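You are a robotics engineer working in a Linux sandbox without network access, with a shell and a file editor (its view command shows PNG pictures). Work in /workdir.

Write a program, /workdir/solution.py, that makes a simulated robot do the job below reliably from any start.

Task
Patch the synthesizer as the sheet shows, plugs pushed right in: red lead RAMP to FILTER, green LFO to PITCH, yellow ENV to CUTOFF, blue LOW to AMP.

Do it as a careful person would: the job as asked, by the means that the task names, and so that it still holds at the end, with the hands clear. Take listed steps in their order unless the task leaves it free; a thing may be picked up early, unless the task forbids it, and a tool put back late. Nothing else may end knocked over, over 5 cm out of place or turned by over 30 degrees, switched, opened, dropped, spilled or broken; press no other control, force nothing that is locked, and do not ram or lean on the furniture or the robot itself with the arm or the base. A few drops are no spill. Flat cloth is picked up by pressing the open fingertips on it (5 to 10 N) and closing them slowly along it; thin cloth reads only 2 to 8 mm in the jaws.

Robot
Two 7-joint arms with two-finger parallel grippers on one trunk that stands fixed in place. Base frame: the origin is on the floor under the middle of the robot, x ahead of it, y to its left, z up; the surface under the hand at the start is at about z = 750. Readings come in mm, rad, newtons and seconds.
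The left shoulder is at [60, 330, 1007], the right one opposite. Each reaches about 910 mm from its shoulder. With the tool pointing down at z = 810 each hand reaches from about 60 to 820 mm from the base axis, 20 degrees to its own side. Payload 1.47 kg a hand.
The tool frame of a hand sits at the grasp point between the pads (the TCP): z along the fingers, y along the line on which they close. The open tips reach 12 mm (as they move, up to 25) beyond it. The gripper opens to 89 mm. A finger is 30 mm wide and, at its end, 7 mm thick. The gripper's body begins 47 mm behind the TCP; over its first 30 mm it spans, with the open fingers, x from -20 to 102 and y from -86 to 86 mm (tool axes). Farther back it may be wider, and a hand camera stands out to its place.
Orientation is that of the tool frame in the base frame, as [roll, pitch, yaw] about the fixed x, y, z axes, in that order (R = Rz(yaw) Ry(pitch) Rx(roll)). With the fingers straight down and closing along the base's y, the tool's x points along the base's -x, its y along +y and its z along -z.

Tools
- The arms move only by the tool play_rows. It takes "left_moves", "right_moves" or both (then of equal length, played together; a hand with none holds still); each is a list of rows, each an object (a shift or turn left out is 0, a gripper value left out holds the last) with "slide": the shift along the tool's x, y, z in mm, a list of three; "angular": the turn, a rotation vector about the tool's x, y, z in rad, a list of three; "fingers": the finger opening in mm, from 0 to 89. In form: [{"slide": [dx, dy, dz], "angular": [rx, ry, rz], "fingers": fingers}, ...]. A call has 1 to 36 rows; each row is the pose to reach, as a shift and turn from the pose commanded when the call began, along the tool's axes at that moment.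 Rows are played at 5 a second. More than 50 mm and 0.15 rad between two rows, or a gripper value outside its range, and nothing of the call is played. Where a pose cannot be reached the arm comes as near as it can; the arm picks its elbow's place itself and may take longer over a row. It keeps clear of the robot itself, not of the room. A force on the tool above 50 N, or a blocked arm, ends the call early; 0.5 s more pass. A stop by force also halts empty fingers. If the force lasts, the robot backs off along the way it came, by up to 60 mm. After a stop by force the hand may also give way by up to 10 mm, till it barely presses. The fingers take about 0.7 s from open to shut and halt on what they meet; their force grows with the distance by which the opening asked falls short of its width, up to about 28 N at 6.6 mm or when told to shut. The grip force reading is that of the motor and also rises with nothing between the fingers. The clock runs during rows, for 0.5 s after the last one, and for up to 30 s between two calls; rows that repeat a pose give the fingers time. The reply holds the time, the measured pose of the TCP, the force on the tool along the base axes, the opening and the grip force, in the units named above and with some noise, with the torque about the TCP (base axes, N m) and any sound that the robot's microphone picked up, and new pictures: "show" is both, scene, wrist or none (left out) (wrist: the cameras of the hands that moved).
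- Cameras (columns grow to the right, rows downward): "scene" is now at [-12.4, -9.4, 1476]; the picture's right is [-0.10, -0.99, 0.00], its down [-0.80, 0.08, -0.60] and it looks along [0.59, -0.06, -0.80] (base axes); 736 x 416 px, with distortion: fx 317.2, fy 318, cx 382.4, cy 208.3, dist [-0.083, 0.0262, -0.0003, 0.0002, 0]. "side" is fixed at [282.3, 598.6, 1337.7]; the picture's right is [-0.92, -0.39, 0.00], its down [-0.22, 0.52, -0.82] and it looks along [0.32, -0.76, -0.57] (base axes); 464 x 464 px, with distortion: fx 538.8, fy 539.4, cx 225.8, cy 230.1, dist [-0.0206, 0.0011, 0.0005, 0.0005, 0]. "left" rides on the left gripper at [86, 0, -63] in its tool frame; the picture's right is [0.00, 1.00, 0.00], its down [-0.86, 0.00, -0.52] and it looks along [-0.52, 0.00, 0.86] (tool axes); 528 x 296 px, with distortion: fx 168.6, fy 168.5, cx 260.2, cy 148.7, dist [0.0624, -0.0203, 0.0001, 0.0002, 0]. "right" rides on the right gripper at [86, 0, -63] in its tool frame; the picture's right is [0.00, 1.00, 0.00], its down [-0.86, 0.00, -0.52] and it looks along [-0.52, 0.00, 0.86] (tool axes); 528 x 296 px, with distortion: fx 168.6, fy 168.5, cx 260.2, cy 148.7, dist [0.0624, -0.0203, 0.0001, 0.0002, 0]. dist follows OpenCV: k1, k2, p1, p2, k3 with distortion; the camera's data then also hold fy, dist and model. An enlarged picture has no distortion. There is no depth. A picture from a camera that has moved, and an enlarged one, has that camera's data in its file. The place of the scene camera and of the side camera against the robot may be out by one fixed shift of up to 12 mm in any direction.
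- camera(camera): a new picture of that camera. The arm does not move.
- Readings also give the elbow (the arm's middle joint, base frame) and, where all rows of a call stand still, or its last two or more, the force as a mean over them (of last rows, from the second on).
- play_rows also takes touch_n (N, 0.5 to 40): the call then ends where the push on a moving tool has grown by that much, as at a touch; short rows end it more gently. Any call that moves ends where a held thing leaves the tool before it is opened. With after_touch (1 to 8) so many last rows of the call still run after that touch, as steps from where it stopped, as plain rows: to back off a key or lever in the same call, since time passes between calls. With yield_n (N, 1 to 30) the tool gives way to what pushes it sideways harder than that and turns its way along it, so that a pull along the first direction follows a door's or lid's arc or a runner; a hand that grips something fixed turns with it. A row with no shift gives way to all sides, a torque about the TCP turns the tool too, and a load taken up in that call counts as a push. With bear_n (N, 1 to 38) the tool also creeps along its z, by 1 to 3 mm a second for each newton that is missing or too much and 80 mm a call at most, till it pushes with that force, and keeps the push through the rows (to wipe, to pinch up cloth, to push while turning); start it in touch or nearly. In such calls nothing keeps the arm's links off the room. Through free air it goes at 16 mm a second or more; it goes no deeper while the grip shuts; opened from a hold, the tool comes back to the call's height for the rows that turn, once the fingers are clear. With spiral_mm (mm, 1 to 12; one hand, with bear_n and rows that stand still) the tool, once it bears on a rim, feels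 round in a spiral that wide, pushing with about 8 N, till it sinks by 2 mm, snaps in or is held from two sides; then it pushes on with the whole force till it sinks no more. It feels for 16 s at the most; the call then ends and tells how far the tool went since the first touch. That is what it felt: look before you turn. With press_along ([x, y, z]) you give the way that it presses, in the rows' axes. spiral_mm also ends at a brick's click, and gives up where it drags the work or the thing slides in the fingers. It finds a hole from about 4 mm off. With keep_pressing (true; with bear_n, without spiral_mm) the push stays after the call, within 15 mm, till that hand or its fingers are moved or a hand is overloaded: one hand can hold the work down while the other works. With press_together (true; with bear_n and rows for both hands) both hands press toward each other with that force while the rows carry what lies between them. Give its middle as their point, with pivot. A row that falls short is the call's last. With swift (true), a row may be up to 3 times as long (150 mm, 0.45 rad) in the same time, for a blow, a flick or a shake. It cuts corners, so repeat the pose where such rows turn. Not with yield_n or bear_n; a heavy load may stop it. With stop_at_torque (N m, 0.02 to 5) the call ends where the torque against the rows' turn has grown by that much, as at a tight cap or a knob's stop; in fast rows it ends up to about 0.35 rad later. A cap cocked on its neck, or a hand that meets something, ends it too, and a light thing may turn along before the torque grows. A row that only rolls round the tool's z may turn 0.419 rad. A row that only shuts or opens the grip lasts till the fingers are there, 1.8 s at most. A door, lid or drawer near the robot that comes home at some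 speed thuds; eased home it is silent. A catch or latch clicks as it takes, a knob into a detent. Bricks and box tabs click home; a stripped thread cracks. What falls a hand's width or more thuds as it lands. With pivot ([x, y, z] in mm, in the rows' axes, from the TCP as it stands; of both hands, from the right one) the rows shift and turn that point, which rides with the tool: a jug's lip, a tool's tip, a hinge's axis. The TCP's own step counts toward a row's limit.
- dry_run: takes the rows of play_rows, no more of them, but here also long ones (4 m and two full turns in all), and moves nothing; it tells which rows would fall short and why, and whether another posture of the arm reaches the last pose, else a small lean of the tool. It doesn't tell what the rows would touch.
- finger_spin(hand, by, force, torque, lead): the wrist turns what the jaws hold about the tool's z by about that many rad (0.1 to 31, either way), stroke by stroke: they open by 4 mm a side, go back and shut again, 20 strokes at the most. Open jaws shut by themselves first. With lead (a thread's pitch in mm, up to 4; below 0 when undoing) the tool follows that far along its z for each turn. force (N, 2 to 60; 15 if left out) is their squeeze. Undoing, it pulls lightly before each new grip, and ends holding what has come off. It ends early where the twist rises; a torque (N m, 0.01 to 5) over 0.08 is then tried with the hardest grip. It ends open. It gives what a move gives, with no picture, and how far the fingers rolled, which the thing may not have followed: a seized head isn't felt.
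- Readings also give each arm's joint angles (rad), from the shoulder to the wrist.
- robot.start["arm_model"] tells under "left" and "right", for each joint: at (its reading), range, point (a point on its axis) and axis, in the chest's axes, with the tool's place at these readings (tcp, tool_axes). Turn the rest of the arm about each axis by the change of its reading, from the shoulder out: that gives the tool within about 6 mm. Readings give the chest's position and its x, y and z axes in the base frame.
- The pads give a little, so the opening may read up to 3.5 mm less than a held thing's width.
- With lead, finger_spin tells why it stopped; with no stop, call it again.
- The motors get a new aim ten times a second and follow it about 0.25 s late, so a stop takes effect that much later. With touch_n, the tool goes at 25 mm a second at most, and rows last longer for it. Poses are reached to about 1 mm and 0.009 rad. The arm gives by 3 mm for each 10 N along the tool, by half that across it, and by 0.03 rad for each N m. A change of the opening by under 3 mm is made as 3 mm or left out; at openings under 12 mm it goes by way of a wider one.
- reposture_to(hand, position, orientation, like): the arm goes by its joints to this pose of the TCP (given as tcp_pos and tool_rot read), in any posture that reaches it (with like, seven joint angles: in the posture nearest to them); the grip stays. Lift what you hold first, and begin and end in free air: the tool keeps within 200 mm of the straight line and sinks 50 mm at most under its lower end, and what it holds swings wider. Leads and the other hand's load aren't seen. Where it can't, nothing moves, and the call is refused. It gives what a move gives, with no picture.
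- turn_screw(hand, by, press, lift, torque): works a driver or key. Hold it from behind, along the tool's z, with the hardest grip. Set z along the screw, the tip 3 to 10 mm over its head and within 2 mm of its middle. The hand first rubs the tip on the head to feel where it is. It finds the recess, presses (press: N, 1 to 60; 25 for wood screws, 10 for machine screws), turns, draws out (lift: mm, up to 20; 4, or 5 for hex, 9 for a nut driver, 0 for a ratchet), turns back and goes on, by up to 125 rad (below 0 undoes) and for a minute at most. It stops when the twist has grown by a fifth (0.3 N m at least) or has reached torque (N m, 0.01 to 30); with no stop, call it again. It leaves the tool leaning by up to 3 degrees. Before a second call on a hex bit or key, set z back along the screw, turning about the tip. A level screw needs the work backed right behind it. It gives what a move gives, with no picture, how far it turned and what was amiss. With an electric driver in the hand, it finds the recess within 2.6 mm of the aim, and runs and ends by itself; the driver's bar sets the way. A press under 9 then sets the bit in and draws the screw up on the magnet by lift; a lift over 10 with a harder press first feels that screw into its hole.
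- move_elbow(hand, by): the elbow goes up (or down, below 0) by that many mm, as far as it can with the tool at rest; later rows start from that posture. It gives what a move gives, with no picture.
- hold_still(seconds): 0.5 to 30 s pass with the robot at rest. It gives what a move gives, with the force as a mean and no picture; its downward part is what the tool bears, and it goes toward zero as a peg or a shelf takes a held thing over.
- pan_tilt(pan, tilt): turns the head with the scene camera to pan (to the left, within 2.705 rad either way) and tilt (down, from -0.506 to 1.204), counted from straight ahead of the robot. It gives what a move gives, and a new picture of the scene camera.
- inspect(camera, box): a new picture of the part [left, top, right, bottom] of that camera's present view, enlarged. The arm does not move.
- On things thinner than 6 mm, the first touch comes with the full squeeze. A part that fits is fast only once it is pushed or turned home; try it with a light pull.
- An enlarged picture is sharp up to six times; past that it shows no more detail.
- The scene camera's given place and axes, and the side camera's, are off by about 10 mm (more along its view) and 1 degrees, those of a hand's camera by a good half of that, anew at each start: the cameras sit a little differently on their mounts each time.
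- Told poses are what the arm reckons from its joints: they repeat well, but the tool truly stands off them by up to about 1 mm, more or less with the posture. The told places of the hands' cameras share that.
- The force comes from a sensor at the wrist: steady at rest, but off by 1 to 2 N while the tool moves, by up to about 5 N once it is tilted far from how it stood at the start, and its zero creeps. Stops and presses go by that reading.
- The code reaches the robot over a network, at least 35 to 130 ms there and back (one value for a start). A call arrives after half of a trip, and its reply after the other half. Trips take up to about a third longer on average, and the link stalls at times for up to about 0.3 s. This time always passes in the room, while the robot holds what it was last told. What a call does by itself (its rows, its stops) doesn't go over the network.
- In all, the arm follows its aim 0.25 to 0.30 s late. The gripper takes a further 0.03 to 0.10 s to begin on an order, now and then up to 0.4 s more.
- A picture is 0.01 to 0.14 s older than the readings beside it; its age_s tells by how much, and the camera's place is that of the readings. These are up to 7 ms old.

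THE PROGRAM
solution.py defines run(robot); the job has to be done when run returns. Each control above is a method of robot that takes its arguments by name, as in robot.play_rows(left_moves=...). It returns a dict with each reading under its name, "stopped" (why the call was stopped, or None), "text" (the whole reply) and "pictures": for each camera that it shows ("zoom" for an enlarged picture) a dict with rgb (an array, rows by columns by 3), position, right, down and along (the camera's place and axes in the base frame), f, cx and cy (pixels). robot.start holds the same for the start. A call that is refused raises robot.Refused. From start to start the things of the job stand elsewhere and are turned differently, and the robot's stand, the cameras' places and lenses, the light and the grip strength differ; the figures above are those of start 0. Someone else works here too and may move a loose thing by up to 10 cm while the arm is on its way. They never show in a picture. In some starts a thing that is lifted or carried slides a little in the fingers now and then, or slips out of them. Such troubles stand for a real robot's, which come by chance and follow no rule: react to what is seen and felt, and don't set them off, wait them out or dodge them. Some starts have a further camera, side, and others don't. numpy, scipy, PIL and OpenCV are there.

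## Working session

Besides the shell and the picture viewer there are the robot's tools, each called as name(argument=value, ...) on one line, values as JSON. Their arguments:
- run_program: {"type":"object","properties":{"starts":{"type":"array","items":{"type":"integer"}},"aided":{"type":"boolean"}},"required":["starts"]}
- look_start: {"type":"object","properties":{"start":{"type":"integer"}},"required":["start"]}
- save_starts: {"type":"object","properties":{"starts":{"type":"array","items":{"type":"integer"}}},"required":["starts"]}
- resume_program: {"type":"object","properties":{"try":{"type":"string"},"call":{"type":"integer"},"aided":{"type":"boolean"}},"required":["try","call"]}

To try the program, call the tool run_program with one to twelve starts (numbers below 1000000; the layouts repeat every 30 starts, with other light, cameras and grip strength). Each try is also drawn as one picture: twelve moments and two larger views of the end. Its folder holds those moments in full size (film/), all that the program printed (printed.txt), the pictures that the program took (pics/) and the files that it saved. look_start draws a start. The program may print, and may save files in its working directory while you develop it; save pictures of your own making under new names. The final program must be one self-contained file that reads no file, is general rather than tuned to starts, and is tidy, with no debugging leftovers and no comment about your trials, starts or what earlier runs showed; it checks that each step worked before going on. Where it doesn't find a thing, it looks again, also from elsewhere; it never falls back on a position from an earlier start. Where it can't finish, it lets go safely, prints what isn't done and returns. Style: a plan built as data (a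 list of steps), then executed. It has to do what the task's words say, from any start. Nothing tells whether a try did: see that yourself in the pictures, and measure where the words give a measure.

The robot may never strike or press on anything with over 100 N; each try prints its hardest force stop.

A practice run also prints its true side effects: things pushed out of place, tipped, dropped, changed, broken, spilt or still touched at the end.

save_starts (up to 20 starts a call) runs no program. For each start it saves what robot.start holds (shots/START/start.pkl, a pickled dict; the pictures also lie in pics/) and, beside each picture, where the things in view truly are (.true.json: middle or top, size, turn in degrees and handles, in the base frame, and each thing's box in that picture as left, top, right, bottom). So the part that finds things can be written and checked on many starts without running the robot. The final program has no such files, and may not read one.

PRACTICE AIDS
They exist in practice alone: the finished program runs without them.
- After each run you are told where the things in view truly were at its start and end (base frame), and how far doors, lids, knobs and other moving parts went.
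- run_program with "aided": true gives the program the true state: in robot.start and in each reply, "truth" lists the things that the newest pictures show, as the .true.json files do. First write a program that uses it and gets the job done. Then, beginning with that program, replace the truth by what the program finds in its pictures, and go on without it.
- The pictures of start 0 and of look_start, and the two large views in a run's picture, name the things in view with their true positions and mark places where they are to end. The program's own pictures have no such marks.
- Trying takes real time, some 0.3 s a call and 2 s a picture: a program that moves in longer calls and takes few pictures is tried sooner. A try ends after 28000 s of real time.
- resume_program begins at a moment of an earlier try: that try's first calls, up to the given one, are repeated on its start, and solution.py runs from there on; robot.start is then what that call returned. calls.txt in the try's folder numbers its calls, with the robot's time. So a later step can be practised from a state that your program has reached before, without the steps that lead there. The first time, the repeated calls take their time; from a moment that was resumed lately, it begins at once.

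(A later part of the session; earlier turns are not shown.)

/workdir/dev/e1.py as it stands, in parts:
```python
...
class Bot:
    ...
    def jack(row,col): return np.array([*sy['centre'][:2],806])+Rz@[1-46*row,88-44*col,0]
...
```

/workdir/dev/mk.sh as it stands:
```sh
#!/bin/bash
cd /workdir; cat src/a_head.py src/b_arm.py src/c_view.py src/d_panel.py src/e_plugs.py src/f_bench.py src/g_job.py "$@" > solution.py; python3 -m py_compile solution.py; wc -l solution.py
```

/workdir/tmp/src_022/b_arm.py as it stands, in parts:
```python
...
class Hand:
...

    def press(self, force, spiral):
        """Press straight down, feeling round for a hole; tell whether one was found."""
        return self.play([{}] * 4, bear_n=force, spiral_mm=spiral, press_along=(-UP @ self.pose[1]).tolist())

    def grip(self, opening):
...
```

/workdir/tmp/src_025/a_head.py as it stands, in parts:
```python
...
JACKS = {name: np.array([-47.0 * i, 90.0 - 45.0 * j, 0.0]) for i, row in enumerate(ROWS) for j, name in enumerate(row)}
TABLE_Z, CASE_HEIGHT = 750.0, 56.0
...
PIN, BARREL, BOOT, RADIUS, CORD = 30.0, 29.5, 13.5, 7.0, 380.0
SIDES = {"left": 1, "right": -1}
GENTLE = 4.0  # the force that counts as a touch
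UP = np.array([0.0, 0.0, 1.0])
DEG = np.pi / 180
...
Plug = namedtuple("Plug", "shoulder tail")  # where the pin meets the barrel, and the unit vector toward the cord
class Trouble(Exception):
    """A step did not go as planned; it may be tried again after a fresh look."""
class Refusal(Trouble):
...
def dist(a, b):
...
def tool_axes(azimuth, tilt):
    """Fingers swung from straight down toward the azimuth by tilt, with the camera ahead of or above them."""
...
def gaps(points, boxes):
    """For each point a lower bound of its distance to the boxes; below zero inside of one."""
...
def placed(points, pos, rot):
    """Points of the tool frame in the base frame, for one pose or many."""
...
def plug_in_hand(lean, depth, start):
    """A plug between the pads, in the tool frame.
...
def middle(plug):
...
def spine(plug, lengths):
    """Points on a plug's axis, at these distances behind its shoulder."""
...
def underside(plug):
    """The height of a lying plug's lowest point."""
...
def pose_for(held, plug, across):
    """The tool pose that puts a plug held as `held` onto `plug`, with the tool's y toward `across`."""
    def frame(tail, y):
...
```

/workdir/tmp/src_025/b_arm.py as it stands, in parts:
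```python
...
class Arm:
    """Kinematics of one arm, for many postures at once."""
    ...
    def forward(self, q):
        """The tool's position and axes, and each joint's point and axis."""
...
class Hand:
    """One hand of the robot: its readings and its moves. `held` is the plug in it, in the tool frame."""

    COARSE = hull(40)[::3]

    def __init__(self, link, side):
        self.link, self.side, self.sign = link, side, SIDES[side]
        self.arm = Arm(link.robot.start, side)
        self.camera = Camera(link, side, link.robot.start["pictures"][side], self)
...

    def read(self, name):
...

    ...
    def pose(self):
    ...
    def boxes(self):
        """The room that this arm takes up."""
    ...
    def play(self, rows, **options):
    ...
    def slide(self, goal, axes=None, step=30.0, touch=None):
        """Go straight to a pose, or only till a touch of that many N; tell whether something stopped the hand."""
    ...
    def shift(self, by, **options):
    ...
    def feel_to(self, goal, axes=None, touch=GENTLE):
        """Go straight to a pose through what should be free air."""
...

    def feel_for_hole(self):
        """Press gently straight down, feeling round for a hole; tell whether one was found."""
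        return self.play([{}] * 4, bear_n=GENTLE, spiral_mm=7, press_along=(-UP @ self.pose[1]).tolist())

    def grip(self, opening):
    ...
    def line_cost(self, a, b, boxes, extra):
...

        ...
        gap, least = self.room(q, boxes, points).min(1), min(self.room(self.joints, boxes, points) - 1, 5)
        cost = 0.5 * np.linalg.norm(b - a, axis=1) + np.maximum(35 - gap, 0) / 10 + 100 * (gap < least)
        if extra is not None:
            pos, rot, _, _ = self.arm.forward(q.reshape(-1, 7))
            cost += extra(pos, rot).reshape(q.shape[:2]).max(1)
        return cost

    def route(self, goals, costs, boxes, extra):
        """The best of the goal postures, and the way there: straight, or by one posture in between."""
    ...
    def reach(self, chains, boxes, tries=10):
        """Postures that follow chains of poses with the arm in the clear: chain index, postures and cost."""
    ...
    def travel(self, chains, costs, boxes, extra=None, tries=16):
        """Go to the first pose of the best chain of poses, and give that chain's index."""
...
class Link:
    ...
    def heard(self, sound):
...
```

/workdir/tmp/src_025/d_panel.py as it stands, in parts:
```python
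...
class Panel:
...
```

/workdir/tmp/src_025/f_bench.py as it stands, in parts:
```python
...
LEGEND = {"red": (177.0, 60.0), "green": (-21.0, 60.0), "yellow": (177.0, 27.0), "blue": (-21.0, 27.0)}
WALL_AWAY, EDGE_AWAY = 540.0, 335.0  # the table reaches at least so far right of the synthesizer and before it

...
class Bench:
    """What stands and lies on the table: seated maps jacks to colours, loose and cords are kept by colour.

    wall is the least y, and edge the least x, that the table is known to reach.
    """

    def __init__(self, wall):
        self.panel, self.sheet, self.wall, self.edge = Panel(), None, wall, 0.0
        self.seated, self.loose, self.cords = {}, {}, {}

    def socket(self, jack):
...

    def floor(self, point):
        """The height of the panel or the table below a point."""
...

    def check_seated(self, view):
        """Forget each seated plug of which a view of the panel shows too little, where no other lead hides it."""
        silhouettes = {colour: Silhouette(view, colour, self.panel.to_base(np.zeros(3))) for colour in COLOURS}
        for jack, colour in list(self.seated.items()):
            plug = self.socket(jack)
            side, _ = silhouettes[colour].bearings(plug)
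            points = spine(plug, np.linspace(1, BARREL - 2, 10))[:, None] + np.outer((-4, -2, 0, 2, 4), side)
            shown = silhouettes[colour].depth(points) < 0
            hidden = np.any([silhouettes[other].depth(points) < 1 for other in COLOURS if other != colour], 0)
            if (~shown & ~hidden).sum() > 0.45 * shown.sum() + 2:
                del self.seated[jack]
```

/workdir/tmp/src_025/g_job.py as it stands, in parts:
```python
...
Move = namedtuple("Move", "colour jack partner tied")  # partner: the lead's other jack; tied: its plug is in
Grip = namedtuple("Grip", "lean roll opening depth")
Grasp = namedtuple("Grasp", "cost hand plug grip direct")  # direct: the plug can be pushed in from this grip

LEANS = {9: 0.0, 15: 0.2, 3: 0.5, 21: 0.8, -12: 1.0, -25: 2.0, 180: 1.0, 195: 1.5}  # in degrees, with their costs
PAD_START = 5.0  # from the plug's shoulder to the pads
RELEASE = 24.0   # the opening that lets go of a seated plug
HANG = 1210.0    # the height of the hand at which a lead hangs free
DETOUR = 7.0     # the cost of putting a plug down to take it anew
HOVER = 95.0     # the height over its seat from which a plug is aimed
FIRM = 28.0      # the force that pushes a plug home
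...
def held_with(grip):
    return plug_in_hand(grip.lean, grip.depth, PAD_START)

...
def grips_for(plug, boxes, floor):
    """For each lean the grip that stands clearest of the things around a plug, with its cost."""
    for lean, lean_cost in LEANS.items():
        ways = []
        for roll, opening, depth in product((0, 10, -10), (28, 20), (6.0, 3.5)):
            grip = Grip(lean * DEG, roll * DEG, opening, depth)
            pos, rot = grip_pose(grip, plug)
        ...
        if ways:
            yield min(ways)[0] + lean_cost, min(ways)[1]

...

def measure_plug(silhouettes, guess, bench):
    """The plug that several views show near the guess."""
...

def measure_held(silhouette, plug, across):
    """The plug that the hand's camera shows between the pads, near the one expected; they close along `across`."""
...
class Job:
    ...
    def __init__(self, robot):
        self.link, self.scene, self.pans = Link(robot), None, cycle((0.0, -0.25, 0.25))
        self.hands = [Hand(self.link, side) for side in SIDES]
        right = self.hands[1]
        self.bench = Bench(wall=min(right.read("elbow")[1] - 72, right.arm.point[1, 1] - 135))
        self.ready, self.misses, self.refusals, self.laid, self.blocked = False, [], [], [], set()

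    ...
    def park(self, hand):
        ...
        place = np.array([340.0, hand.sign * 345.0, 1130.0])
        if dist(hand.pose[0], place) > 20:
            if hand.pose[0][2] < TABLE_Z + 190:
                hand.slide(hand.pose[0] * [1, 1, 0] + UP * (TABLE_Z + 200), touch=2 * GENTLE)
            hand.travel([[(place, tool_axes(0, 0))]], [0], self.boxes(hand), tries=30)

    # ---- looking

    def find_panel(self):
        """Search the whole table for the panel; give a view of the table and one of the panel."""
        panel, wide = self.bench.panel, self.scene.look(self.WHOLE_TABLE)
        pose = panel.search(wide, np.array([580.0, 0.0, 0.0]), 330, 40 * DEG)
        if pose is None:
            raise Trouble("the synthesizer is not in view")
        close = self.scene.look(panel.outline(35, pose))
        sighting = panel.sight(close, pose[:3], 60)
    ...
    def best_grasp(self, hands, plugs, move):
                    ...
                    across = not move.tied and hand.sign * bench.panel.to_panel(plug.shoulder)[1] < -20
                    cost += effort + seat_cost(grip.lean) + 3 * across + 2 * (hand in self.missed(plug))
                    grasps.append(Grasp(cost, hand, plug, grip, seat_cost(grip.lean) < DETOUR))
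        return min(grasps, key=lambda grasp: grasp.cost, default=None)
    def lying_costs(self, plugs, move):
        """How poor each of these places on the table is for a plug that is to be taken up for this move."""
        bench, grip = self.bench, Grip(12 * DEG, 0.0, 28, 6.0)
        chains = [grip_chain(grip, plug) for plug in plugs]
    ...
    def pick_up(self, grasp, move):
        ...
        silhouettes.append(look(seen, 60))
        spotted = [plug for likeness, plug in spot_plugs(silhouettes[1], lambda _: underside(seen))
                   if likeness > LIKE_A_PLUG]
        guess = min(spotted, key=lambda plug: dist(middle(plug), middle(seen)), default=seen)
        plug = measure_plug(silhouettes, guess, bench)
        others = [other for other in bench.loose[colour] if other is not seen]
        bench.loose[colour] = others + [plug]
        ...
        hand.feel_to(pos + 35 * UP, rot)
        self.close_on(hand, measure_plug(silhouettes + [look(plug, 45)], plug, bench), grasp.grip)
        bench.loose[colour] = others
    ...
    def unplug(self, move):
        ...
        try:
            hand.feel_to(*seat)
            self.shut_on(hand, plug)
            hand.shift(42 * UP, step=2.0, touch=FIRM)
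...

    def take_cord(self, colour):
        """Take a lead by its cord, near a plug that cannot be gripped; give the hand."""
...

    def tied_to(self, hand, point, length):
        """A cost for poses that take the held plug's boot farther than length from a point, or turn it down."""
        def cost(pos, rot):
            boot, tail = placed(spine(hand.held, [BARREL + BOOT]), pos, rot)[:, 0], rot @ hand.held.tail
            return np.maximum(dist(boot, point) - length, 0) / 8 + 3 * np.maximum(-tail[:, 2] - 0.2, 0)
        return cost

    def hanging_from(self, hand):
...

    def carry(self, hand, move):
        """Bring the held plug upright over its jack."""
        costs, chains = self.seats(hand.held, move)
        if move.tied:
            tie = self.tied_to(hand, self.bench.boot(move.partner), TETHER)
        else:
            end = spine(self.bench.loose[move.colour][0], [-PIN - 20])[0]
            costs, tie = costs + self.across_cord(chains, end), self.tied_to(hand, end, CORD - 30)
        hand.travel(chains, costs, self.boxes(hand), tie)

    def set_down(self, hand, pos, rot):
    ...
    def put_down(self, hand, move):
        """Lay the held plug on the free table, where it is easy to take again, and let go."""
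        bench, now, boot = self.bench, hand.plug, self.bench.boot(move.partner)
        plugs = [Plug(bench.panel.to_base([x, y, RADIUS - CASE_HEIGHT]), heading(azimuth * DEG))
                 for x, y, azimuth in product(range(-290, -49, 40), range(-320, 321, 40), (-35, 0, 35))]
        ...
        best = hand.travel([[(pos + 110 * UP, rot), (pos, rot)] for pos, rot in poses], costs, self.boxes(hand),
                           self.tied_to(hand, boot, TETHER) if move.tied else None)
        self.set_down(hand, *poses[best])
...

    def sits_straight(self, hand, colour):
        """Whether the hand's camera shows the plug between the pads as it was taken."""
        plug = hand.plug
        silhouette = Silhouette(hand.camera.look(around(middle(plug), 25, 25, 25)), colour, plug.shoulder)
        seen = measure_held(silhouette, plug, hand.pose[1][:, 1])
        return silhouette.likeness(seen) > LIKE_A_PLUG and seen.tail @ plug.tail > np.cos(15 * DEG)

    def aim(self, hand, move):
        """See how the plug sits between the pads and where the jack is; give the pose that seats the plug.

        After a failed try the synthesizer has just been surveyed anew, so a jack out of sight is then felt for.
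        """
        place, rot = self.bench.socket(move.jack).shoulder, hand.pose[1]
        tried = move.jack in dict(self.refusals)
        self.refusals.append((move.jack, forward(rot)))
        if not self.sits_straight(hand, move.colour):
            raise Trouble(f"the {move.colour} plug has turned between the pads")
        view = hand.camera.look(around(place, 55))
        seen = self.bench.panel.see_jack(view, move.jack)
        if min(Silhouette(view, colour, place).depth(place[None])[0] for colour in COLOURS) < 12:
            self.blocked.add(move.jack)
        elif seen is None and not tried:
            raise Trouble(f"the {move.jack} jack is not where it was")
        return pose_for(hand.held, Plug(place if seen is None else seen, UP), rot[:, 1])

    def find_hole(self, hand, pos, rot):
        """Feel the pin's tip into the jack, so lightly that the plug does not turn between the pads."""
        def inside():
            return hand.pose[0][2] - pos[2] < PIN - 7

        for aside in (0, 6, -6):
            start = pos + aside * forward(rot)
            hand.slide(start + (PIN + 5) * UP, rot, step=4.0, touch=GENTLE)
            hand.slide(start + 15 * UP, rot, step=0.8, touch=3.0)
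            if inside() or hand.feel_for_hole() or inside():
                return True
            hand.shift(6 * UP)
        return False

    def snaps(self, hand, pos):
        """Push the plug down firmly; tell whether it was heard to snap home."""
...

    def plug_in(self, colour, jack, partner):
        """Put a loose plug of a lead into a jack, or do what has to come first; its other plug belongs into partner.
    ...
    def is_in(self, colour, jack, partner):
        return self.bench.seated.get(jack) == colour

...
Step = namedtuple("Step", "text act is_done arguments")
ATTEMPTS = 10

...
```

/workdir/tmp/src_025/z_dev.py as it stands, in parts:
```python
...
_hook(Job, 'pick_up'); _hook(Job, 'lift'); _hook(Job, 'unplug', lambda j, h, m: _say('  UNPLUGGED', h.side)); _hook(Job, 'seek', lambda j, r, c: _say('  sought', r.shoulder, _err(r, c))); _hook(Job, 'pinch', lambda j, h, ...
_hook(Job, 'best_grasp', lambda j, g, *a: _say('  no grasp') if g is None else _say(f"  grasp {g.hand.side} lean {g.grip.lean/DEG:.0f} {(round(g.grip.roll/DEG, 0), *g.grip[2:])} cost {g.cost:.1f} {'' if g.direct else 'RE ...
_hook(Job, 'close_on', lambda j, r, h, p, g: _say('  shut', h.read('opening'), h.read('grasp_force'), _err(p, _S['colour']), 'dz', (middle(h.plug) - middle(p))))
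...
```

View /workdir/tmp/m.png

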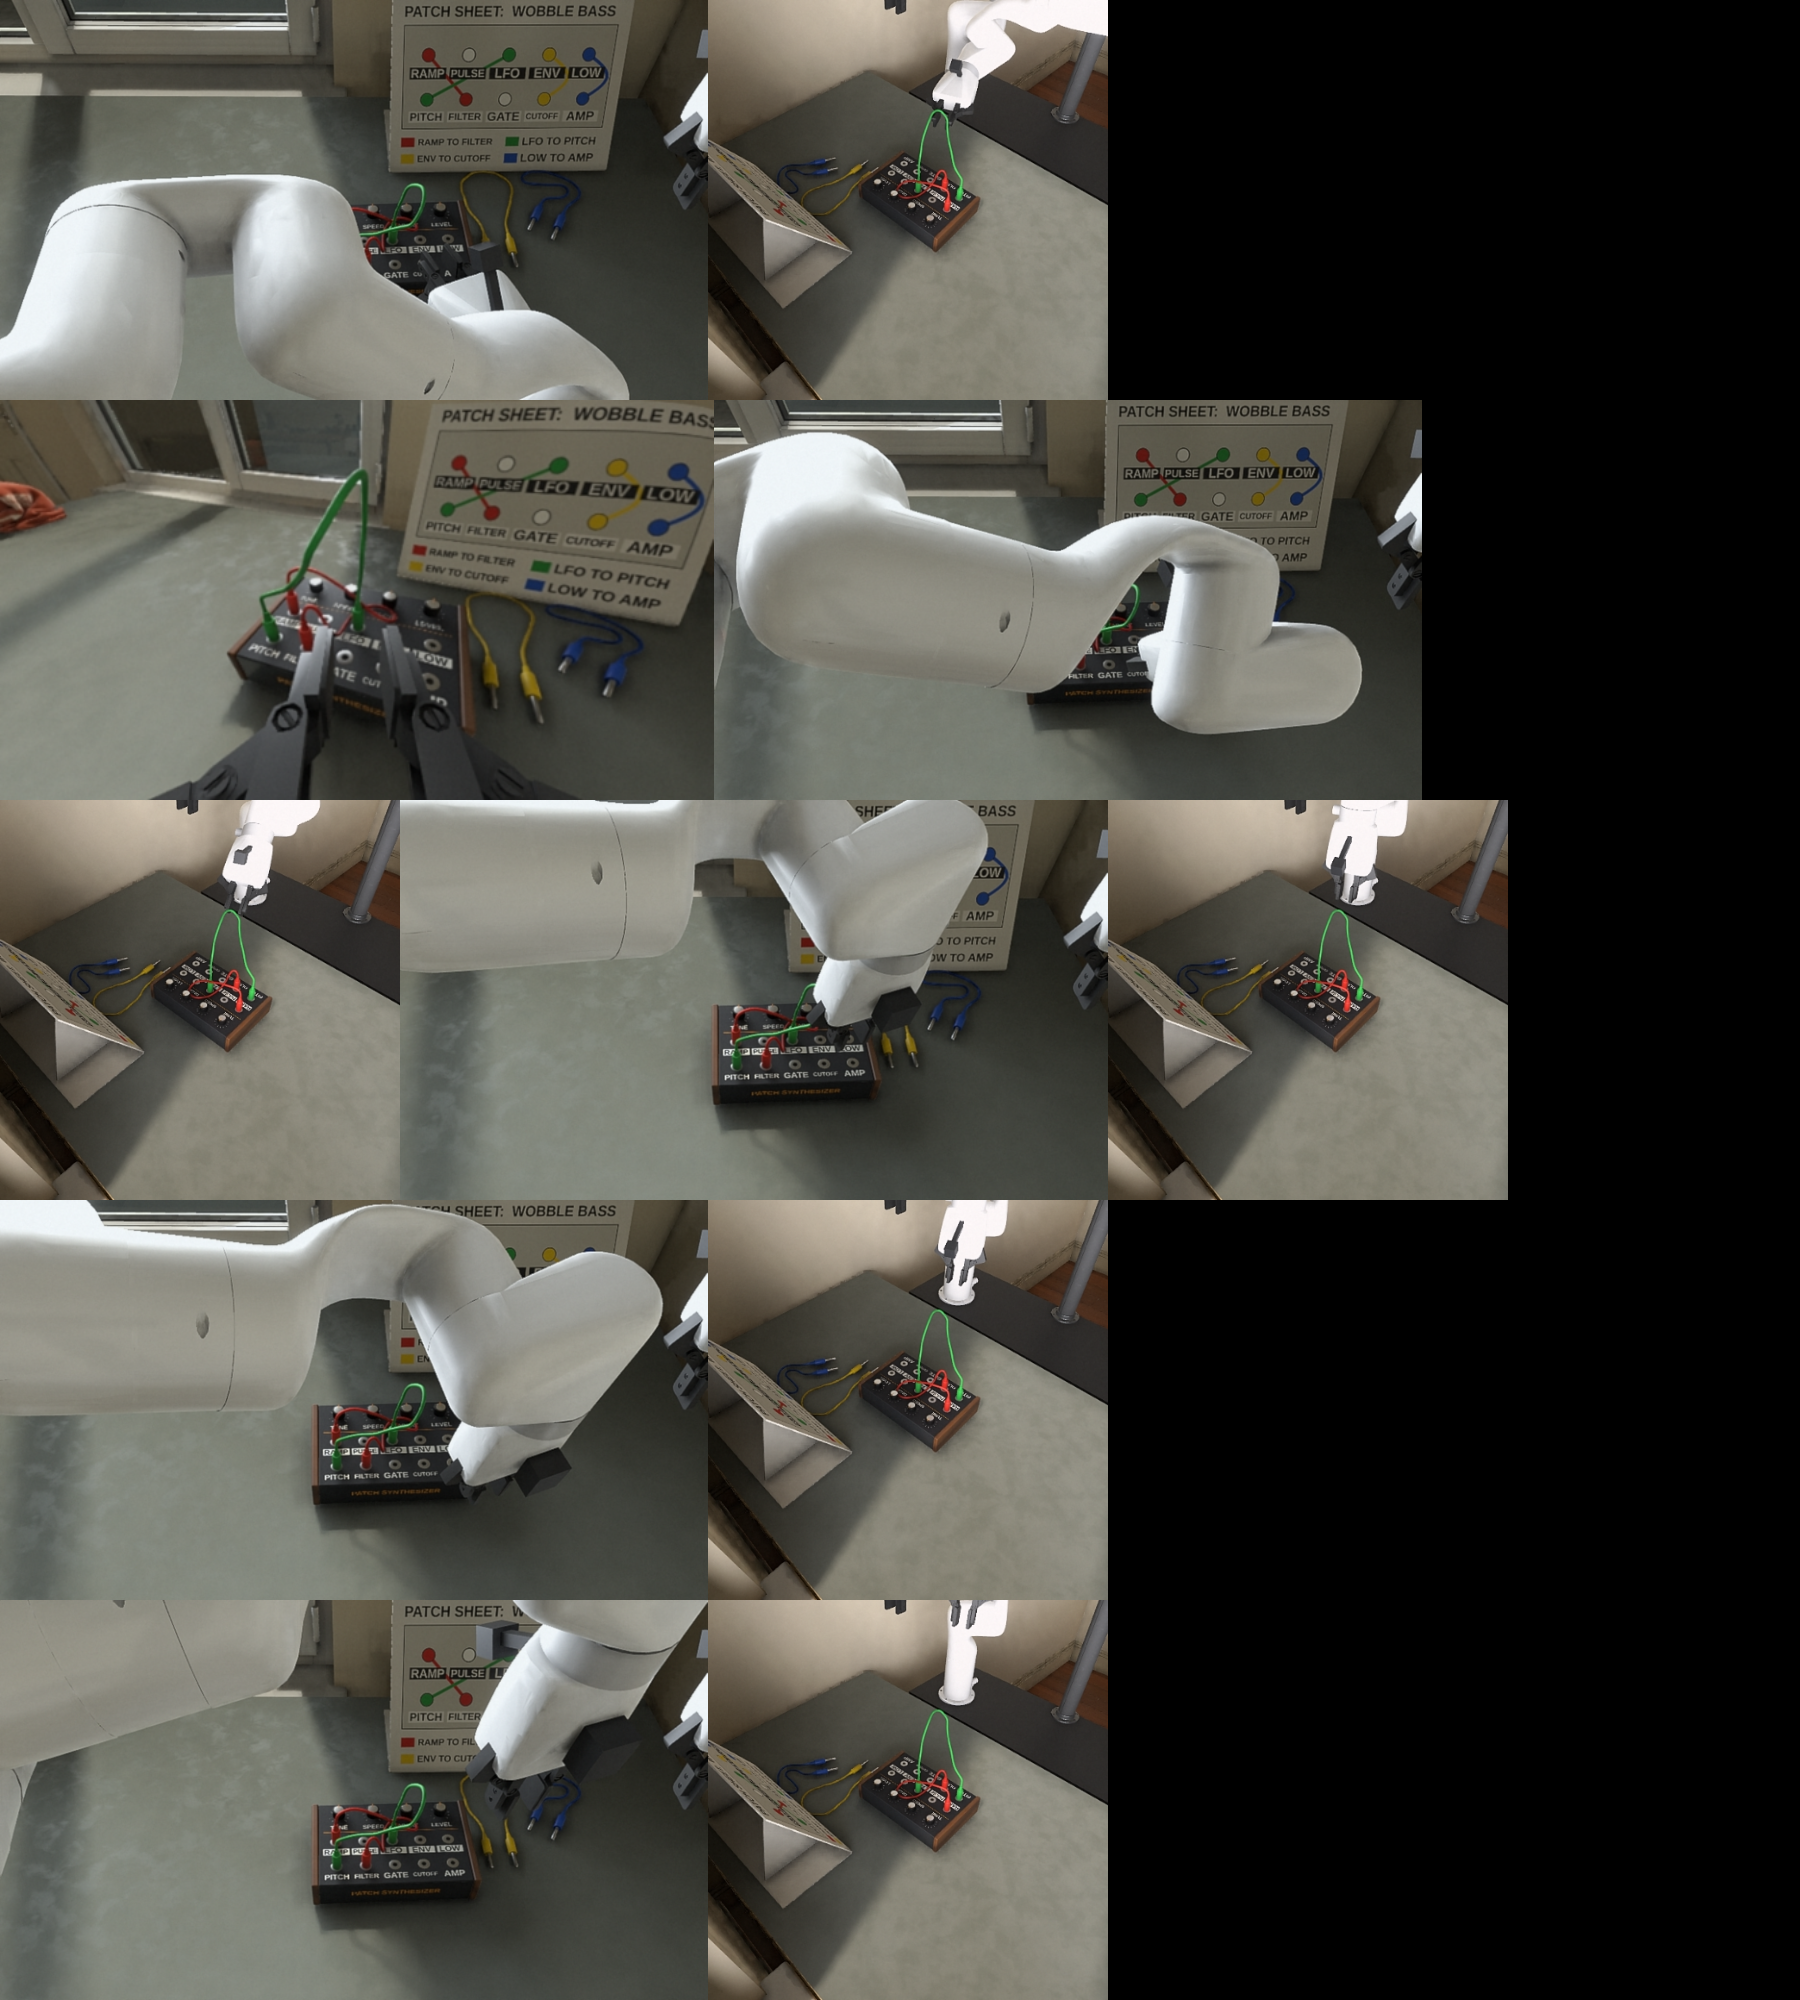

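```bash
cd /workdir; python3 - <<'E'
import re
def sub(f, a, b, n=1):
    s=open(f).read(); assert s.count(a)>=1, (f,a); assert n!=1 or s.count(a)==1,(f,a,s.count(a)); open(f,'w').write(s.replace(a,b))
B='src/b_arm.py'; G='src/g_job.py'; F='src/f_bench.py'
sub(B,'''    """One hand of the robot: its readings and its moves. `held` is the plug in it, in the tool frame."""
''','''    """One hand of the robot: its readings and its moves.

    held is the plug in it, in the tool frame; loops() gives the boxes in which cords may stand in its way.
    """
''')
sub(B,'''    def __init__(self, link, side):
        self.link, self.side, self.sign = link, side, SIDES[side]
''','''    def __init__(self, link, side, loops):
        self.link, self.side, self.sign, self.loops = link, side, SIDES[side], loops
''')
sub(B,'''    def feel_for_hole(self):
        """Press gently straight down, feeling round for a hole; tell whether one was found."""
        return self.play([{}] * 4, bear_n=GENTLE, spiral_mm=7, press_along=(-UP @ self.pose[1]).tolist())
''','''    def press(self, force, spiral):
        """Press straight down, feeling round for a hole; tell whether one was found."""
        return self.play([{}] * 4, bear_n=force, spiral_mm=spiral, press_along=(-UP @ self.pose[1]).tolist())
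''')
sub(B,'''        cost = 0.5 * np.linalg.norm(b - a, axis=1) + np.maximum(35 - gap, 0) / 10 + 100 * (gap < least)
        if extra is not None:
            pos, rot, _, _ = self.arm.forward(q.reshape(-1, 7))
            cost += extra(pos, rot).reshape(q.shape[:2]).max(1)
        return cost
''','''        cost = 0.5 * np.linalg.norm(b - a, axis=1) + np.maximum(35 - gap, 0) / 10 + 100 * (gap < least)
        pos, rot, _, _ = self.arm.forward(q.reshape(-1, 7))
        among_cords = gaps(placed(points, pos, rot), self.loops()).min(1).reshape(q.shape[:2]) < 0
        strides = np.linalg.norm(np.gradient(pos.reshape(len(q), -1, 3), axis=1), axis=2)
        cost += (among_cords * strides).sum(1) / 60
        return cost if extra is None else cost + extra(pos, rot).reshape(q.shape[:2]).max(1)
''')
sub(F,'''    """What stands and lies on the table: seated maps jacks to colours, loose and cords are kept by colour.

    wall is the least y, and edge the least x, that the table is known to reach.
    """

    def __init__(self, wall):
        self.panel, self.sheet, self.wall, self.edge = Panel(), None, wall, 0.0
        self.seated, self.loose, self.cords = {}, {}, {}
''','''    """What stands and lies on the table.

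    entered maps the jacks that a plug was brought to, and seated those that it still stands in, to its colour;
    home holds those that it is right in. Loose plugs and cords are kept by colour.
    wall is the least y, and edge the least x, that the table is known to reach.
    """

    def __init__(self, wall):
        self.panel, self.sheet, self.wall, self.edge = Panel(), None, wall, 0.0
        self.entered, self.seated, self.home, self.loose, self.cords = {}, {}, set(), {}, {}

    def vacate(self, jack):
        self.entered.pop(jack, None)
        self.seated.pop(jack, None)
        self.home.discard(jack)
''')
sub(F,'''    def floor(self, point):''','''    def loops(self):
        """The room in which the cords of the seated plugs may stand up."""
        jacks = np.array([JACKS[jack] for jack in self.seated])
        return [self.panel.box(jacks.min(0) - (60, 60, 0), jacks.max(0) + (60, 60, LOOP))] if self.seated else []

    def floor(self, point):''')
s=open(F).read(); i=s.index('    def check_seated')
s=s[:i]+'''    def check_seated(self, view):
        """See in a view of the panel which plugs stand in their jacks, and which of them have come up."""
        silhouettes = {colour: Silhouette(view, colour, self.panel.to_base(np.zeros(3))) for colour in COLOURS}

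        def stands(jack, lift):
            plug, colour = self.socket(jack), self.entered[jack]
            side, _ = silhouettes[colour].bearings(plug)
            points = spine(plug, lift + np.linspace(1, BARREL - 2, 10))[:, None] + np.outer((-4, -2, 0, 2, 4), side)
            shown = silhouettes[colour].depth(points) < 0
            hidden = np.any([silhouettes[other].depth(points) < 1 for other in COLOURS if other != colour], 0)
            return (~shown & ~hidden).sum() <= 0.45 * shown.sum() + 2

        self.seated = {jack: colour for jack, colour in self.entered.items()
                       if any(stands(jack, lift) for lift in (0, 10, 20))}
        self.home = {jack for jack in self.home if stands(jack, 0)}
'''
s=s.replace('''WALL_AWAY, EDGE_AWAY''','''LOOP = 230.0  # how high above the panel a lead's loop may stand
WALL_AWAY, EDGE_AWAY''',1)
open(F,'w').write(s)

# grips
sub(G,'Grip = namedtuple("Grip", "lean roll opening depth")','Grip = namedtuple("Grip", "lean start roll opening depth")')
sub(G,'''LEANS = {9: 0.0, 15: 0.2, 3: 0.5, 21: 0.8, -12: 1.0, -25: 2.0, 180: 1.0, 195: 1.5}  # in degrees, with their costs
PAD_START = 5.0  # from the plug's shoulder to the pads
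''','''PAD_START = 5.0  # from the plug's shoulder to the pads
# Leans in degrees, with their costs. A plug held by one end of its barrel can only be put elsewhere.
LEANS = {9: 0.0, 15: 0.2, 3: 0.5, 21: 0.8, -12: 1.0, -25: 2.0, 180: 1.0, 195: 1.5}
HOLDS = [(lean, PAD_START, cost) for lean, cost in LEANS.items()] + list(product((0, 180), (-20.0, 17.0), (3.0,)))
''')
sub(G,'plug_in_hand(grip.lean, grip.depth, PAD_START)','plug_in_hand(grip.lean, grip.depth, grip.start)')
sub(G,'''    """For each lean the grip that stands clearest of the things around a plug, with its cost."""
    for lean, lean_cost in LEANS.items():''','''    """For each hold the grip that stands clearest of the things around a plug, with its cost."""
    for lean, start, cost in HOLDS:''')
sub(G,'Grip(lean * DEG, roll * DEG, opening, depth)','Grip(lean * DEG, start, roll * DEG, opening, depth)')
sub(G,'yield min(ways)[0] + lean_cost, min(ways)[1]','yield min(ways)[0] + cost, min(ways)[1]')
sub(G,'Grip(12 * DEG, 0.0, 28, 6.0)','Grip(12 * DEG, PAD_START, 0.0, 28, 6.0)')
sub(G,'''                    cost += effort + seat_cost(grip.lean) + 3 * across + 2 * (hand in self.missed(plug))
                    grasps.append(Grasp(cost, hand, plug, grip, seat_cost(grip.lean) < DETOUR))''','''                    onward = seat_cost(grip.lean) if grip.start == PAD_START else DETOUR
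                    cost += effort + onward + 3 * across + 2 * (hand in self.missed(plug))
                    grasps.append(Grasp(cost, hand, plug, grip, onward < DETOUR))''')
# measuring
s=open(G).read(); i=s.index('def measure_plug'); j=s.index('def measure_held')
s=s[:i]+'''def measure_plug(silhouettes, guesses, bench):
    """The loose plug that several views show near the first of the guesses that has one."""
    for guess in guesses:
        plug, _ = fit_plug(silhouettes, guess, lying_on(underside(guess), 10.0, 0.4))
        for level in (bench.panel.table, bench.panel.z):
            if level - 8 < underside(plug) < level + 4:
                plug, _ = fit_plug(silhouettes, plug, lying_on(level, 0.2, 0.2))
        seated = any(dist(middle(plug), middle(bench.socket(jack))) < 2 * RADIUS for jack in bench.seated)
        if not seated and sum(silhouette.likeness(plug) > LIKE_A_PLUG for silhouette in silhouettes) >= 2:
            return plug
    raise Trouble("the hand's camera does not show the plug where it was seen")


'''+s[j:]
open(G,'w').write(s)
sub(G,'''        spotted = [plug for likeness, plug in spot_plugs(silhouettes[1], lambda _: underside(seen))
                   if likeness > LIKE_A_PLUG]
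        guess = min(spotted, key=lambda plug: dist(middle(plug), middle(seen)), default=seen)
        plug = measure_plug(silhouettes, guess, bench)
''','''        spotted = [(dist(middle(plug), middle(seen)), plug) for silhouette in silhouettes
                   for likeness, plug in spot_plugs(silhouette, lambda _: underside(seen)) if likeness > LIKE_A_PLUG]
        guesses = [plug for _, plug in sorted(spotted + [(25.0, seen)], key=lambda item: item[0])]
        plug = measure_plug(silhouettes, guesses, bench)
''')
sub(G,'measure_plug(silhouettes + [look(plug, 45)], plug, bench)','measure_plug(silhouettes + [look(plug, 45)], [plug], bench)')
sub(G,'''        self.hands = [Hand(self.link, side) for side in SIDES]
        right = self.hands[1]
        self.bench = Bench(wall=min(right.read("elbow")[1] - 72, right.arm.point[1, 1] - 135))
''','''        self.bench = Bench(wall=min(robot.start["right_elbow"][1] - 72, Arm(robot.start, "right").point[1, 1] - 135))
        self.hands = [Hand(self.link, side, self.bench.loops) for side in SIDES]
''')
sub(G,'''        if dist(hand.pose[0], place) > 20:
            if hand.pose[0][2] < TABLE_Z + 190:
                hand.slide(hand.pose[0] * [1, 1, 0] + UP * (TABLE_Z + 200), touch=2 * GENTLE)
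            hand.travel([[(place, tool_axes(0, 0))]], [0], self.boxes(hand), tries=30)
''','''        if dist(hand.pose[0], place) > 20:
            self.rise(hand)
            hand.travel([[(place, tool_axes(0, 0))]], [0], self.boxes(hand), tries=30)

    def rise(self, hand):
        """Take a hand up above the table and the leads' loops; if it hooks one, draw it out and go on."""
        height = TABLE_Z + (CASE_HEIGHT + LOOP + 30 if self.bench.seated else 200)
        for _ in range(3):
            pos = hand.pose[0]
            if pos[2] > height - 10 or not hand.shift((height - pos[2]) * UP, touch=GENTLE):
                return
            hand.shift(-25 * UP, touch=GENTLE)
            hand.shift(-50 * hand.pose[1][:, 2], touch=GENTLE)
''')
# unplug
s=open(G).read(); i=s.index('''        try:
            hand.feel_to(*seat)'''); j=s.index('    def take_cord')
s=s[:i]+'''        was_home = move.jack in bench.home
        try:
            hand.feel_to(*seat)
            self.shut_on(hand, plug)
            hand.shift(42 * UP, step=2.0, touch=FIRM)
            if was_home and not self.link.heard("pop"):
                self.snaps(hand, seat[0])
                raise Trouble(f"the plug does not come out of {move.jack}")
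        except Trouble:
            if not was_home:
                bench.vacate(move.jack)
            self.let_go(hand)
            raise
        self.refusals.pop()
        bench.vacate(move.jack)
        hand.shift(90 * UP + 80 * front, step=12.0, touch=GENTLE)
        return hand

'''+s[j:]
open(G,'w').write(s)
sub(G,'''    def carry(self, hand, move):
        """Bring the held plug upright over its jack."""
        costs, chains = self.seats(hand.held, move)
        if move.tied:
            tie = self.tied_to(hand, self.bench.boot(move.partner), TETHER)
        else:
            end = spine(self.bench.loose[move.colour][0], [-PIN - 20])[0]
            costs, tie = costs + self.across_cord(chains, end), self.tied_to(hand, end, CORD - 30)
        hand.travel(chains, costs, self.boxes(hand), tie)
''','''    def carry(self, hand, move):
        """Bring the held plug upright over its jack."""
        costs, chains = self.seats(hand.held, move)
        if not move.tied:
            costs = costs + self.across_cord(chains, self.bench.loose[move.colour][0].shoulder)
        hand.travel(chains, costs, self.boxes(hand), self.tether(hand, move))
''')
sub(G,'''    def tied_to(self, hand, point, length):
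        """A cost for poses that take the held plug's boot farther than length from a point, or turn it down."""
        def cost(pos, rot):
            boot, tail = placed(spine(hand.held, [BARREL + BOOT]), pos, rot)[:, 0], rot @ hand.held.tail
            return np.maximum(dist(boot, point) - length, 0) / 8 + 3 * np.maximum(-tail[:, 2] - 0.2, 0)
        return cost
''','''    def tether(self, hand, move):
        """A cost for poses that would pull on the lead's other end, or turn the held plug's boot down."""
        ends = [(spine(end, [-PIN - 20])[0], CORD - 30) for end in self.bench.loose[move.colour][:1]]
        if move.tied:
            ends = [(self.bench.boot(move.partner), TETHER)]

        def cost(pos, rot):
            boot, tail = placed(spine(hand.held, [BARREL + BOOT]), pos, rot)[:, 0], rot @ hand.held.tail
            pull = sum(np.maximum(dist(boot, end) - length, 0) for end, length in ends)
            return pull / 8 + 3 * np.maximum(-tail[:, 2] - 0.2, 0)
        return cost
''')
sub(G,'''                           self.tied_to(hand, boot, TETHER) if move.tied else None)''','''                           self.tether(hand, move))''')
sub(G,'''        bench, now, boot = self.bench, hand.plug, self.bench.boot(move.partner)
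        plugs = [Plug(bench''','''        if gaps(hand.pose[0], self.bench.loops()) < 0:
            hand.shift(-110 * hand.pose[1][:, 2], touch=GENTLE)
        bench, now, boot = self.bench, hand.plug, self.bench.boot(move.partner)
        plugs = [Plug(bench''')
s=open(G).read(); i=s.index('    def sits_straight'); j=s.index('    def plug_in(')
s=s[:i]+'''    def sits_straight(self, hand, colour):
        """Whether the hand's camera shows the plug between the pads as it was taken."""
        plug = hand.plug
        silhouette = Silhouette(hand.camera.look(around(middle(plug), 25, 25, 25)), colour, plug.shoulder)
        seen = measure_held(silhouette, plug, hand.pose[1][:, 1])
        return silhouette.likeness(seen) > 0.3 and seen.tail @ plug.tail > np.cos(15 * DEG)

    def aim(self, hand, move):
        """See how the plug sits between the pads and where the jack is; give the pose that seats the plug.

        After a failed try the synthesizer has just been surveyed anew, so a jack out of sight is then felt for.
        """
        place, (pos, rot) = self.bench.socket(move.jack).shoulder, hand.pose
        tried = move.jack in dict(self.refusals)
        self.refusals.append((move.jack, forward(rot)))
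        if not self.sits_straight(hand, move.colour):
            raise Trouble(f"the {move.colour} plug has turned between the pads")
        for aside in (0, -7, 7):
            if aside:
                hand.slide(pos + aside * rot[:, 1], rot)
            view = hand.camera.look(around(place, 55))
            if min(Silhouette(view, colour, place).depth(place[None])[0] for colour in COLOURS) < 12:
                self.blocked.add(move.jack)
            seen = self.bench.panel.see_jack(view, move.jack)
            if seen is not None:
                return pose_for(hand.held, Plug(seen, UP), rot[:, 1])
        if not (tried or move.jack in self.blocked):
            raise Trouble(f"the {move.jack} jack is not where it was")
        return pose_for(hand.held, Plug(place, UP), rot[:, 1])

    def find_hole(self, hand, pos, rot):
        """Feel the pin's tip into the jack, so lightly that the plug does not turn between the pads."""
        def inside():
            return hand.pose[0][2] - pos[2] < PIN - 7

        for aside in (0, 6, -6):
            start = pos + aside * forward(rot)
            hand.slide(start + (PIN + 5) * UP, rot, step=4.0, touch=GENTLE)
            hand.slide(start + 15 * UP, rot, step=0.8, touch=3.0)
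            if inside() or hand.press(GENTLE, 7) or inside():
                return True
            hand.shift(6 * UP)
        return False

    def snaps(self, hand, pos):
        """Push the plug down firmly, feeling its way and then straight; tell whether it was heard to snap home."""
        if hand.pose[0][2] > pos[2] + 14:
            hand.press(FIRM - 3, 5)
            if self.link.heard("snap"):
                return True
        hand.shift(min(pos[2] - 8 - hand.pose[0][2], -4) * UP, step=1.0, touch=FIRM)
        return self.link.heard("snap")

    def push_home(self, hand, pos, colour):
        """Push the plug right in. If it stops short, it may be askew or a cord under a finger: grip it anew, higher."""
        if self.snaps(hand, pos):
            return True
        if not 0 < hand.pose[0][2] - pos[2] < PIN - 9 or not self.sits_straight(hand, colour):
            return False
        plug = hand.plug
        hand.grip(RELEASE - 4)
        hand.shift(7 * UP)
        self.shut_on(hand, plug)
        return self.snaps(hand, pos + 7 * UP)

    def let_go(self, hand):
        """Open the fingers round a seated plug and draw them off it."""
        hand.grip(RELEASE)
        hand.shift(way_out(hand.pose[1]), step=8.0)
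        hand.shift(3 * way_out(hand.pose[1]) + 60 * UP, touch=GENTLE)

    def insert(self, hand, move):
        """Put the held plug into the jack below it, and let go."""
        bench, (pos, rot) = self.bench, self.aim(hand, move)
        bench.entered[move.jack] = move.colour
        try:
            free = not hand.slide(pos + (PIN + 12) * UP, rot, step=12.0, touch=1.5 * GENTLE)
            home = free and self.find_hole(hand, pos, rot) and self.push_home(hand, pos, move.colour)
        except Trouble:
            self.let_go(hand)
            raise
        if not home:
            hand.shift(40 * UP, step=4.0)
            hand.slide(pos + 110 * UP, rot)
            bench.vacate(move.jack)
            raise Trouble(f"the {move.colour} plug did not snap into {move.jack}")
        bench.seated[move.jack] = move.colour
        bench.home.add(move.jack)
        self.refusals.pop()
        self.blocked.discard(move.jack)
        self.let_go(hand)

'''+s[j:]
i=s.index('    def plug_in('); j=s.index('        try:\n            gently')
s=s[:i]+'''    def take_lead(self, move):
        """Take hold of a lead; give the hand, the move that is now due, and whether the hand can go on to its jack.

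        A plug that is in its jack but not right in comes out first. If no loose plug can be gripped,
        the lead is to be laid out anew, held by its seated plug or by its cord.
        """
        loose = self.bench.loose
        if move.jack in self.bench.seated:
            return self.unplug(move), move, False
        if not (loose[move.colour] or move.tied):
            loose[move.colour] = [self.seek(move.colour)]
        grasp = self.best_grasp(self.hands, [plug for plug in loose[move.colour] if len(self.missed(plug)) < 2], move)
        if grasp is not None:
            return grasp.hand, move, self.pick_up(grasp, move)
        if not move.tied:
            return self.take_cord(move.colour), move, False
        move = Move(move.colour, move.partner, move.jack, False)
        return self.unplug(move), move, True

    def plug_in(self, colour, jack, partner):
        """Put a plug of a lead into a jack, or do what has to come first; its other plug belongs into partner."""
        if jack in self.blocked and jack not in self.bench.seated:
            return self.clear_jack(jack)
        hand, move, direct = self.take_lead(Move(colour, jack, partner, partner in self.bench.seated))
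'''+s[j:]
s=s.replace('return self.bench.seated.get(jack) == colour','return jack in self.bench.home').replace('ATTEMPTS = 10','ATTEMPTS = 12')
open(G,'w').write(s)
sub('src/z_dev.py',"(round(g.grip.roll/DEG, 0), *g.grip[2:])} cost","(round(g.grip.roll/DEG, 0), *g.grip[3:], *([g.grip.start] if g.grip.start != PAD_START else []))} cost")
E
cat dev/mk.sh; cat dev/mock.py | head -80
```

```text
#!/bin/bash
cd /workdir; cat src/a_head.py src/b_arm.py src/c_view.py src/d_panel.py src/e_plugs.py src/f_bench.py src/g_job.py "$@" > solution.py; python3 -m py_compile solution.py; wc -l solution.py
import os; os.environ['OMP_NUM_THREADS']='1'; os.environ['OPENBLAS_NUM_THREADS']='1'
import sys; sys.path.insert(0,'/workdir/dev')
from lib import *
PARTS=['a_head.py','b_arm.py','c_view.py','d_panel.py','e_plugs.py','f_bench.py','g_job.py']
def trial(n):
    G=build(PARTS); globals().update({k:v for k,v in G.items() if k!='run'})
    S=pickle.load(open(f'/workdir/shots/{n}/start.pkl','rb'))
    T=[t for f in glob.glob(f'/workdir/shots/{n}/pics/*.true.json') for t in json.load(open(f))['things']]
    sy=[t for t in T if t['name']=='patch synthesizer']
    if not sy: return f'{n} no synth'
    pose=np.array([*sy[0]['centre'][:2],(sy[0]['yaw']+90)*DEG]); loose={}
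    for c in COLOURS:
        ts={tuple(t['centre']):t for t in T if t['name']==c+' plug'}.values()
        loose[c]=[Plug(np.array([*t['centre'][:2],757.])-6.5*heading((t['yaw']-90)*DEG),heading((t['yaw']-90)*DEG)) for t in ts]
        if not loose[c]: loose[c]=[Plug(np.array([pose[0]-60,pose[1]+(230 if c in('red','green') else -230)+k,757.]),heading(0)) for k in (0,42)]
    out=[f'== {n} {pose*[1,1,57]}']
    class Robot:
        class Refused(Exception): pass
        def __init__(s):
            s.start=S; s.arm={h:Arm(S,h) for h in SIDES}; s.q={h:np.array(S[h+'_joint angles']) for h in SIDES}; s.op={h:89 for h in SIDES}
        def reply(s,**k):
            r=dict(stopped=None,**k)
            for h in SIDES:
                p,R,_,_=s.arm[h].forward(s.q[h]); r.update({h+'_tcp_pos':p[0],h+'_tool_rot':Rot.from_matrix(R[0]).as_euler('xyz'),h+'_joint angles':s.q[h],h+'_opening':s.op[h]})
            return r
        def reposture_to(s,hand,position,orientation,like):
            d=np.abs(np.array(like)-s.q[hand]).max()
            s.q[hand]=np.array(like); out[-1]+=f' ~{d:.1f}'; return s.reply()
        def play_rows(s,left_moves=None,right_moves=None,**k):
            h='left' if left_moves else 'right'; p,R,_,_=s.arm[h].forward(s.q[h]); rows=left_moves or right_moves; assert len(rows)<=36
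            for r in rows:
                if 'fingers' in r: s.op[h]=r['fingers'] or 14
            for r in rows[::-4][::-1]:
                if 'slide' in r:
                    q,ok=s.arm[h].solve(p+R[0]@r['slide'],R@turn(r.get('angular',[0,0,0])),s.q[h][None],8)
                    if ok[0]: s.q[h]=q[0]
                    else: out[-1]+=' SHORT'; break
            return s.reply(**({'heard':'snap pop'} if k.get('touch_n',0)>20 else {}))
    def calibrate(j):
        j.bench.panel.pose=pose; j.bench.edge,j.bench.wall=pose[:2]-(335,540); j.ready=True; j.bench.sheet=(np.array([max(pose[0]+185,max(p.shoulder[0] for ps in loose.values() for p in ps)+60),pose[1]-150,750]),turn([0,27*DEG,0])); j.bench.loose=loose
    def survey(j):
        for h in j.hands: j.park(h)
        j.bench.cords={c:cKDTree(np.vstack([np.empty((0,2))]+[spine(p,np.arange(-30,200,8))[:,:2] for p in ps])) for c,ps in loose.items()}
    Job.calibrate,Job.survey=calibrate,survey; Job.find_hole=lambda j,h,p,r:(h.slide(p,r),1); Job.aim=lambda j,h,m:j.refusals.append((m.jack,UP)) or pose_for(h.held,j.bench.socket(m.jack),h.pose[1][:,1]); Camera.look=lambda *a:None
    G['Silhouette']=lambda *a:None; G['spot_plugs']=lambda *a:[]; G['measure_plug']=lambda s,g,b:g
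    def hook(name,after):
        f=getattr(Job,name)
        def g(j,*a): r=f(j,*a); after(j,r,*a); return r
        setattr(Job,name,g)
    def grasped(j,g,*a): j.g=g
    def picked(j,r,_,m): g=j.g; out.append(f'  {m.jack:6} {g.hand.side[0]} {g.plug.shoulder[:2].round()} {azimuth_of(g.plug.tail)/DEG:.0f} lean {g.grip.lean/DEG:.0f} {g.grip[2:] if g.grip[2:]!=(28,6) else ""} c{g.cost:.1f}{"" if g.direct else " RELOC"}')
    def laid(j,tip,h,m):
        e=loose[m.colour][0]; loose[m.colour]=[Plug(e.shoulder+25*e.tail,e.tail)]; out[-1]+=f' lay {(azimuth_of(e.tail)-pose[2])/DEG:.0f}'
    def carried(j,r,h,*a): out[-1]+=f' az {(azimuth_of(h.pose[1][:,2])-pose[2])/DEG:.0f}'
    pd=Job.put_down
    def put(j,h,m):
        c=m.colour; held=h.held; pd(j,h,m); h.held=held; p=h.plug; h.held=None; loose[c]=[Plug(np.array([*p.shoulder[:2],757]),p.tail)]+loose[c]
    Job.put_down=put
    done=set()
    def inserted(j,r,h,m):
        if os.environ.get('U') and not m.tied and m.colour not in done: done.add(m.colour); loose[m.colour]=[]
    hook('insert',inserted); hook('unplug',lambda j,h,m:out.append(f'  UNPLUG {m.jack} {h.side[0]} {h.pose[0].round()}'))
    hook('best_grasp',grasped); hook('pick_up',picked); hook('lay_out',laid); hook('carry',carried)
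    G['print']=lambda s:out.append('  !! '+s)
    t=time.time(); G['run'](Robot()); out[-1]+=f' {time.time()-t:.0f}s'
    return '\n'.join(out)
if __name__=='__main__':
    from multiprocessing import Pool
    with Pool(2) as p:
        for r in p.imap(trial,[int(a) for a in sys.argv[1:]]): print(r,flush=True)
```

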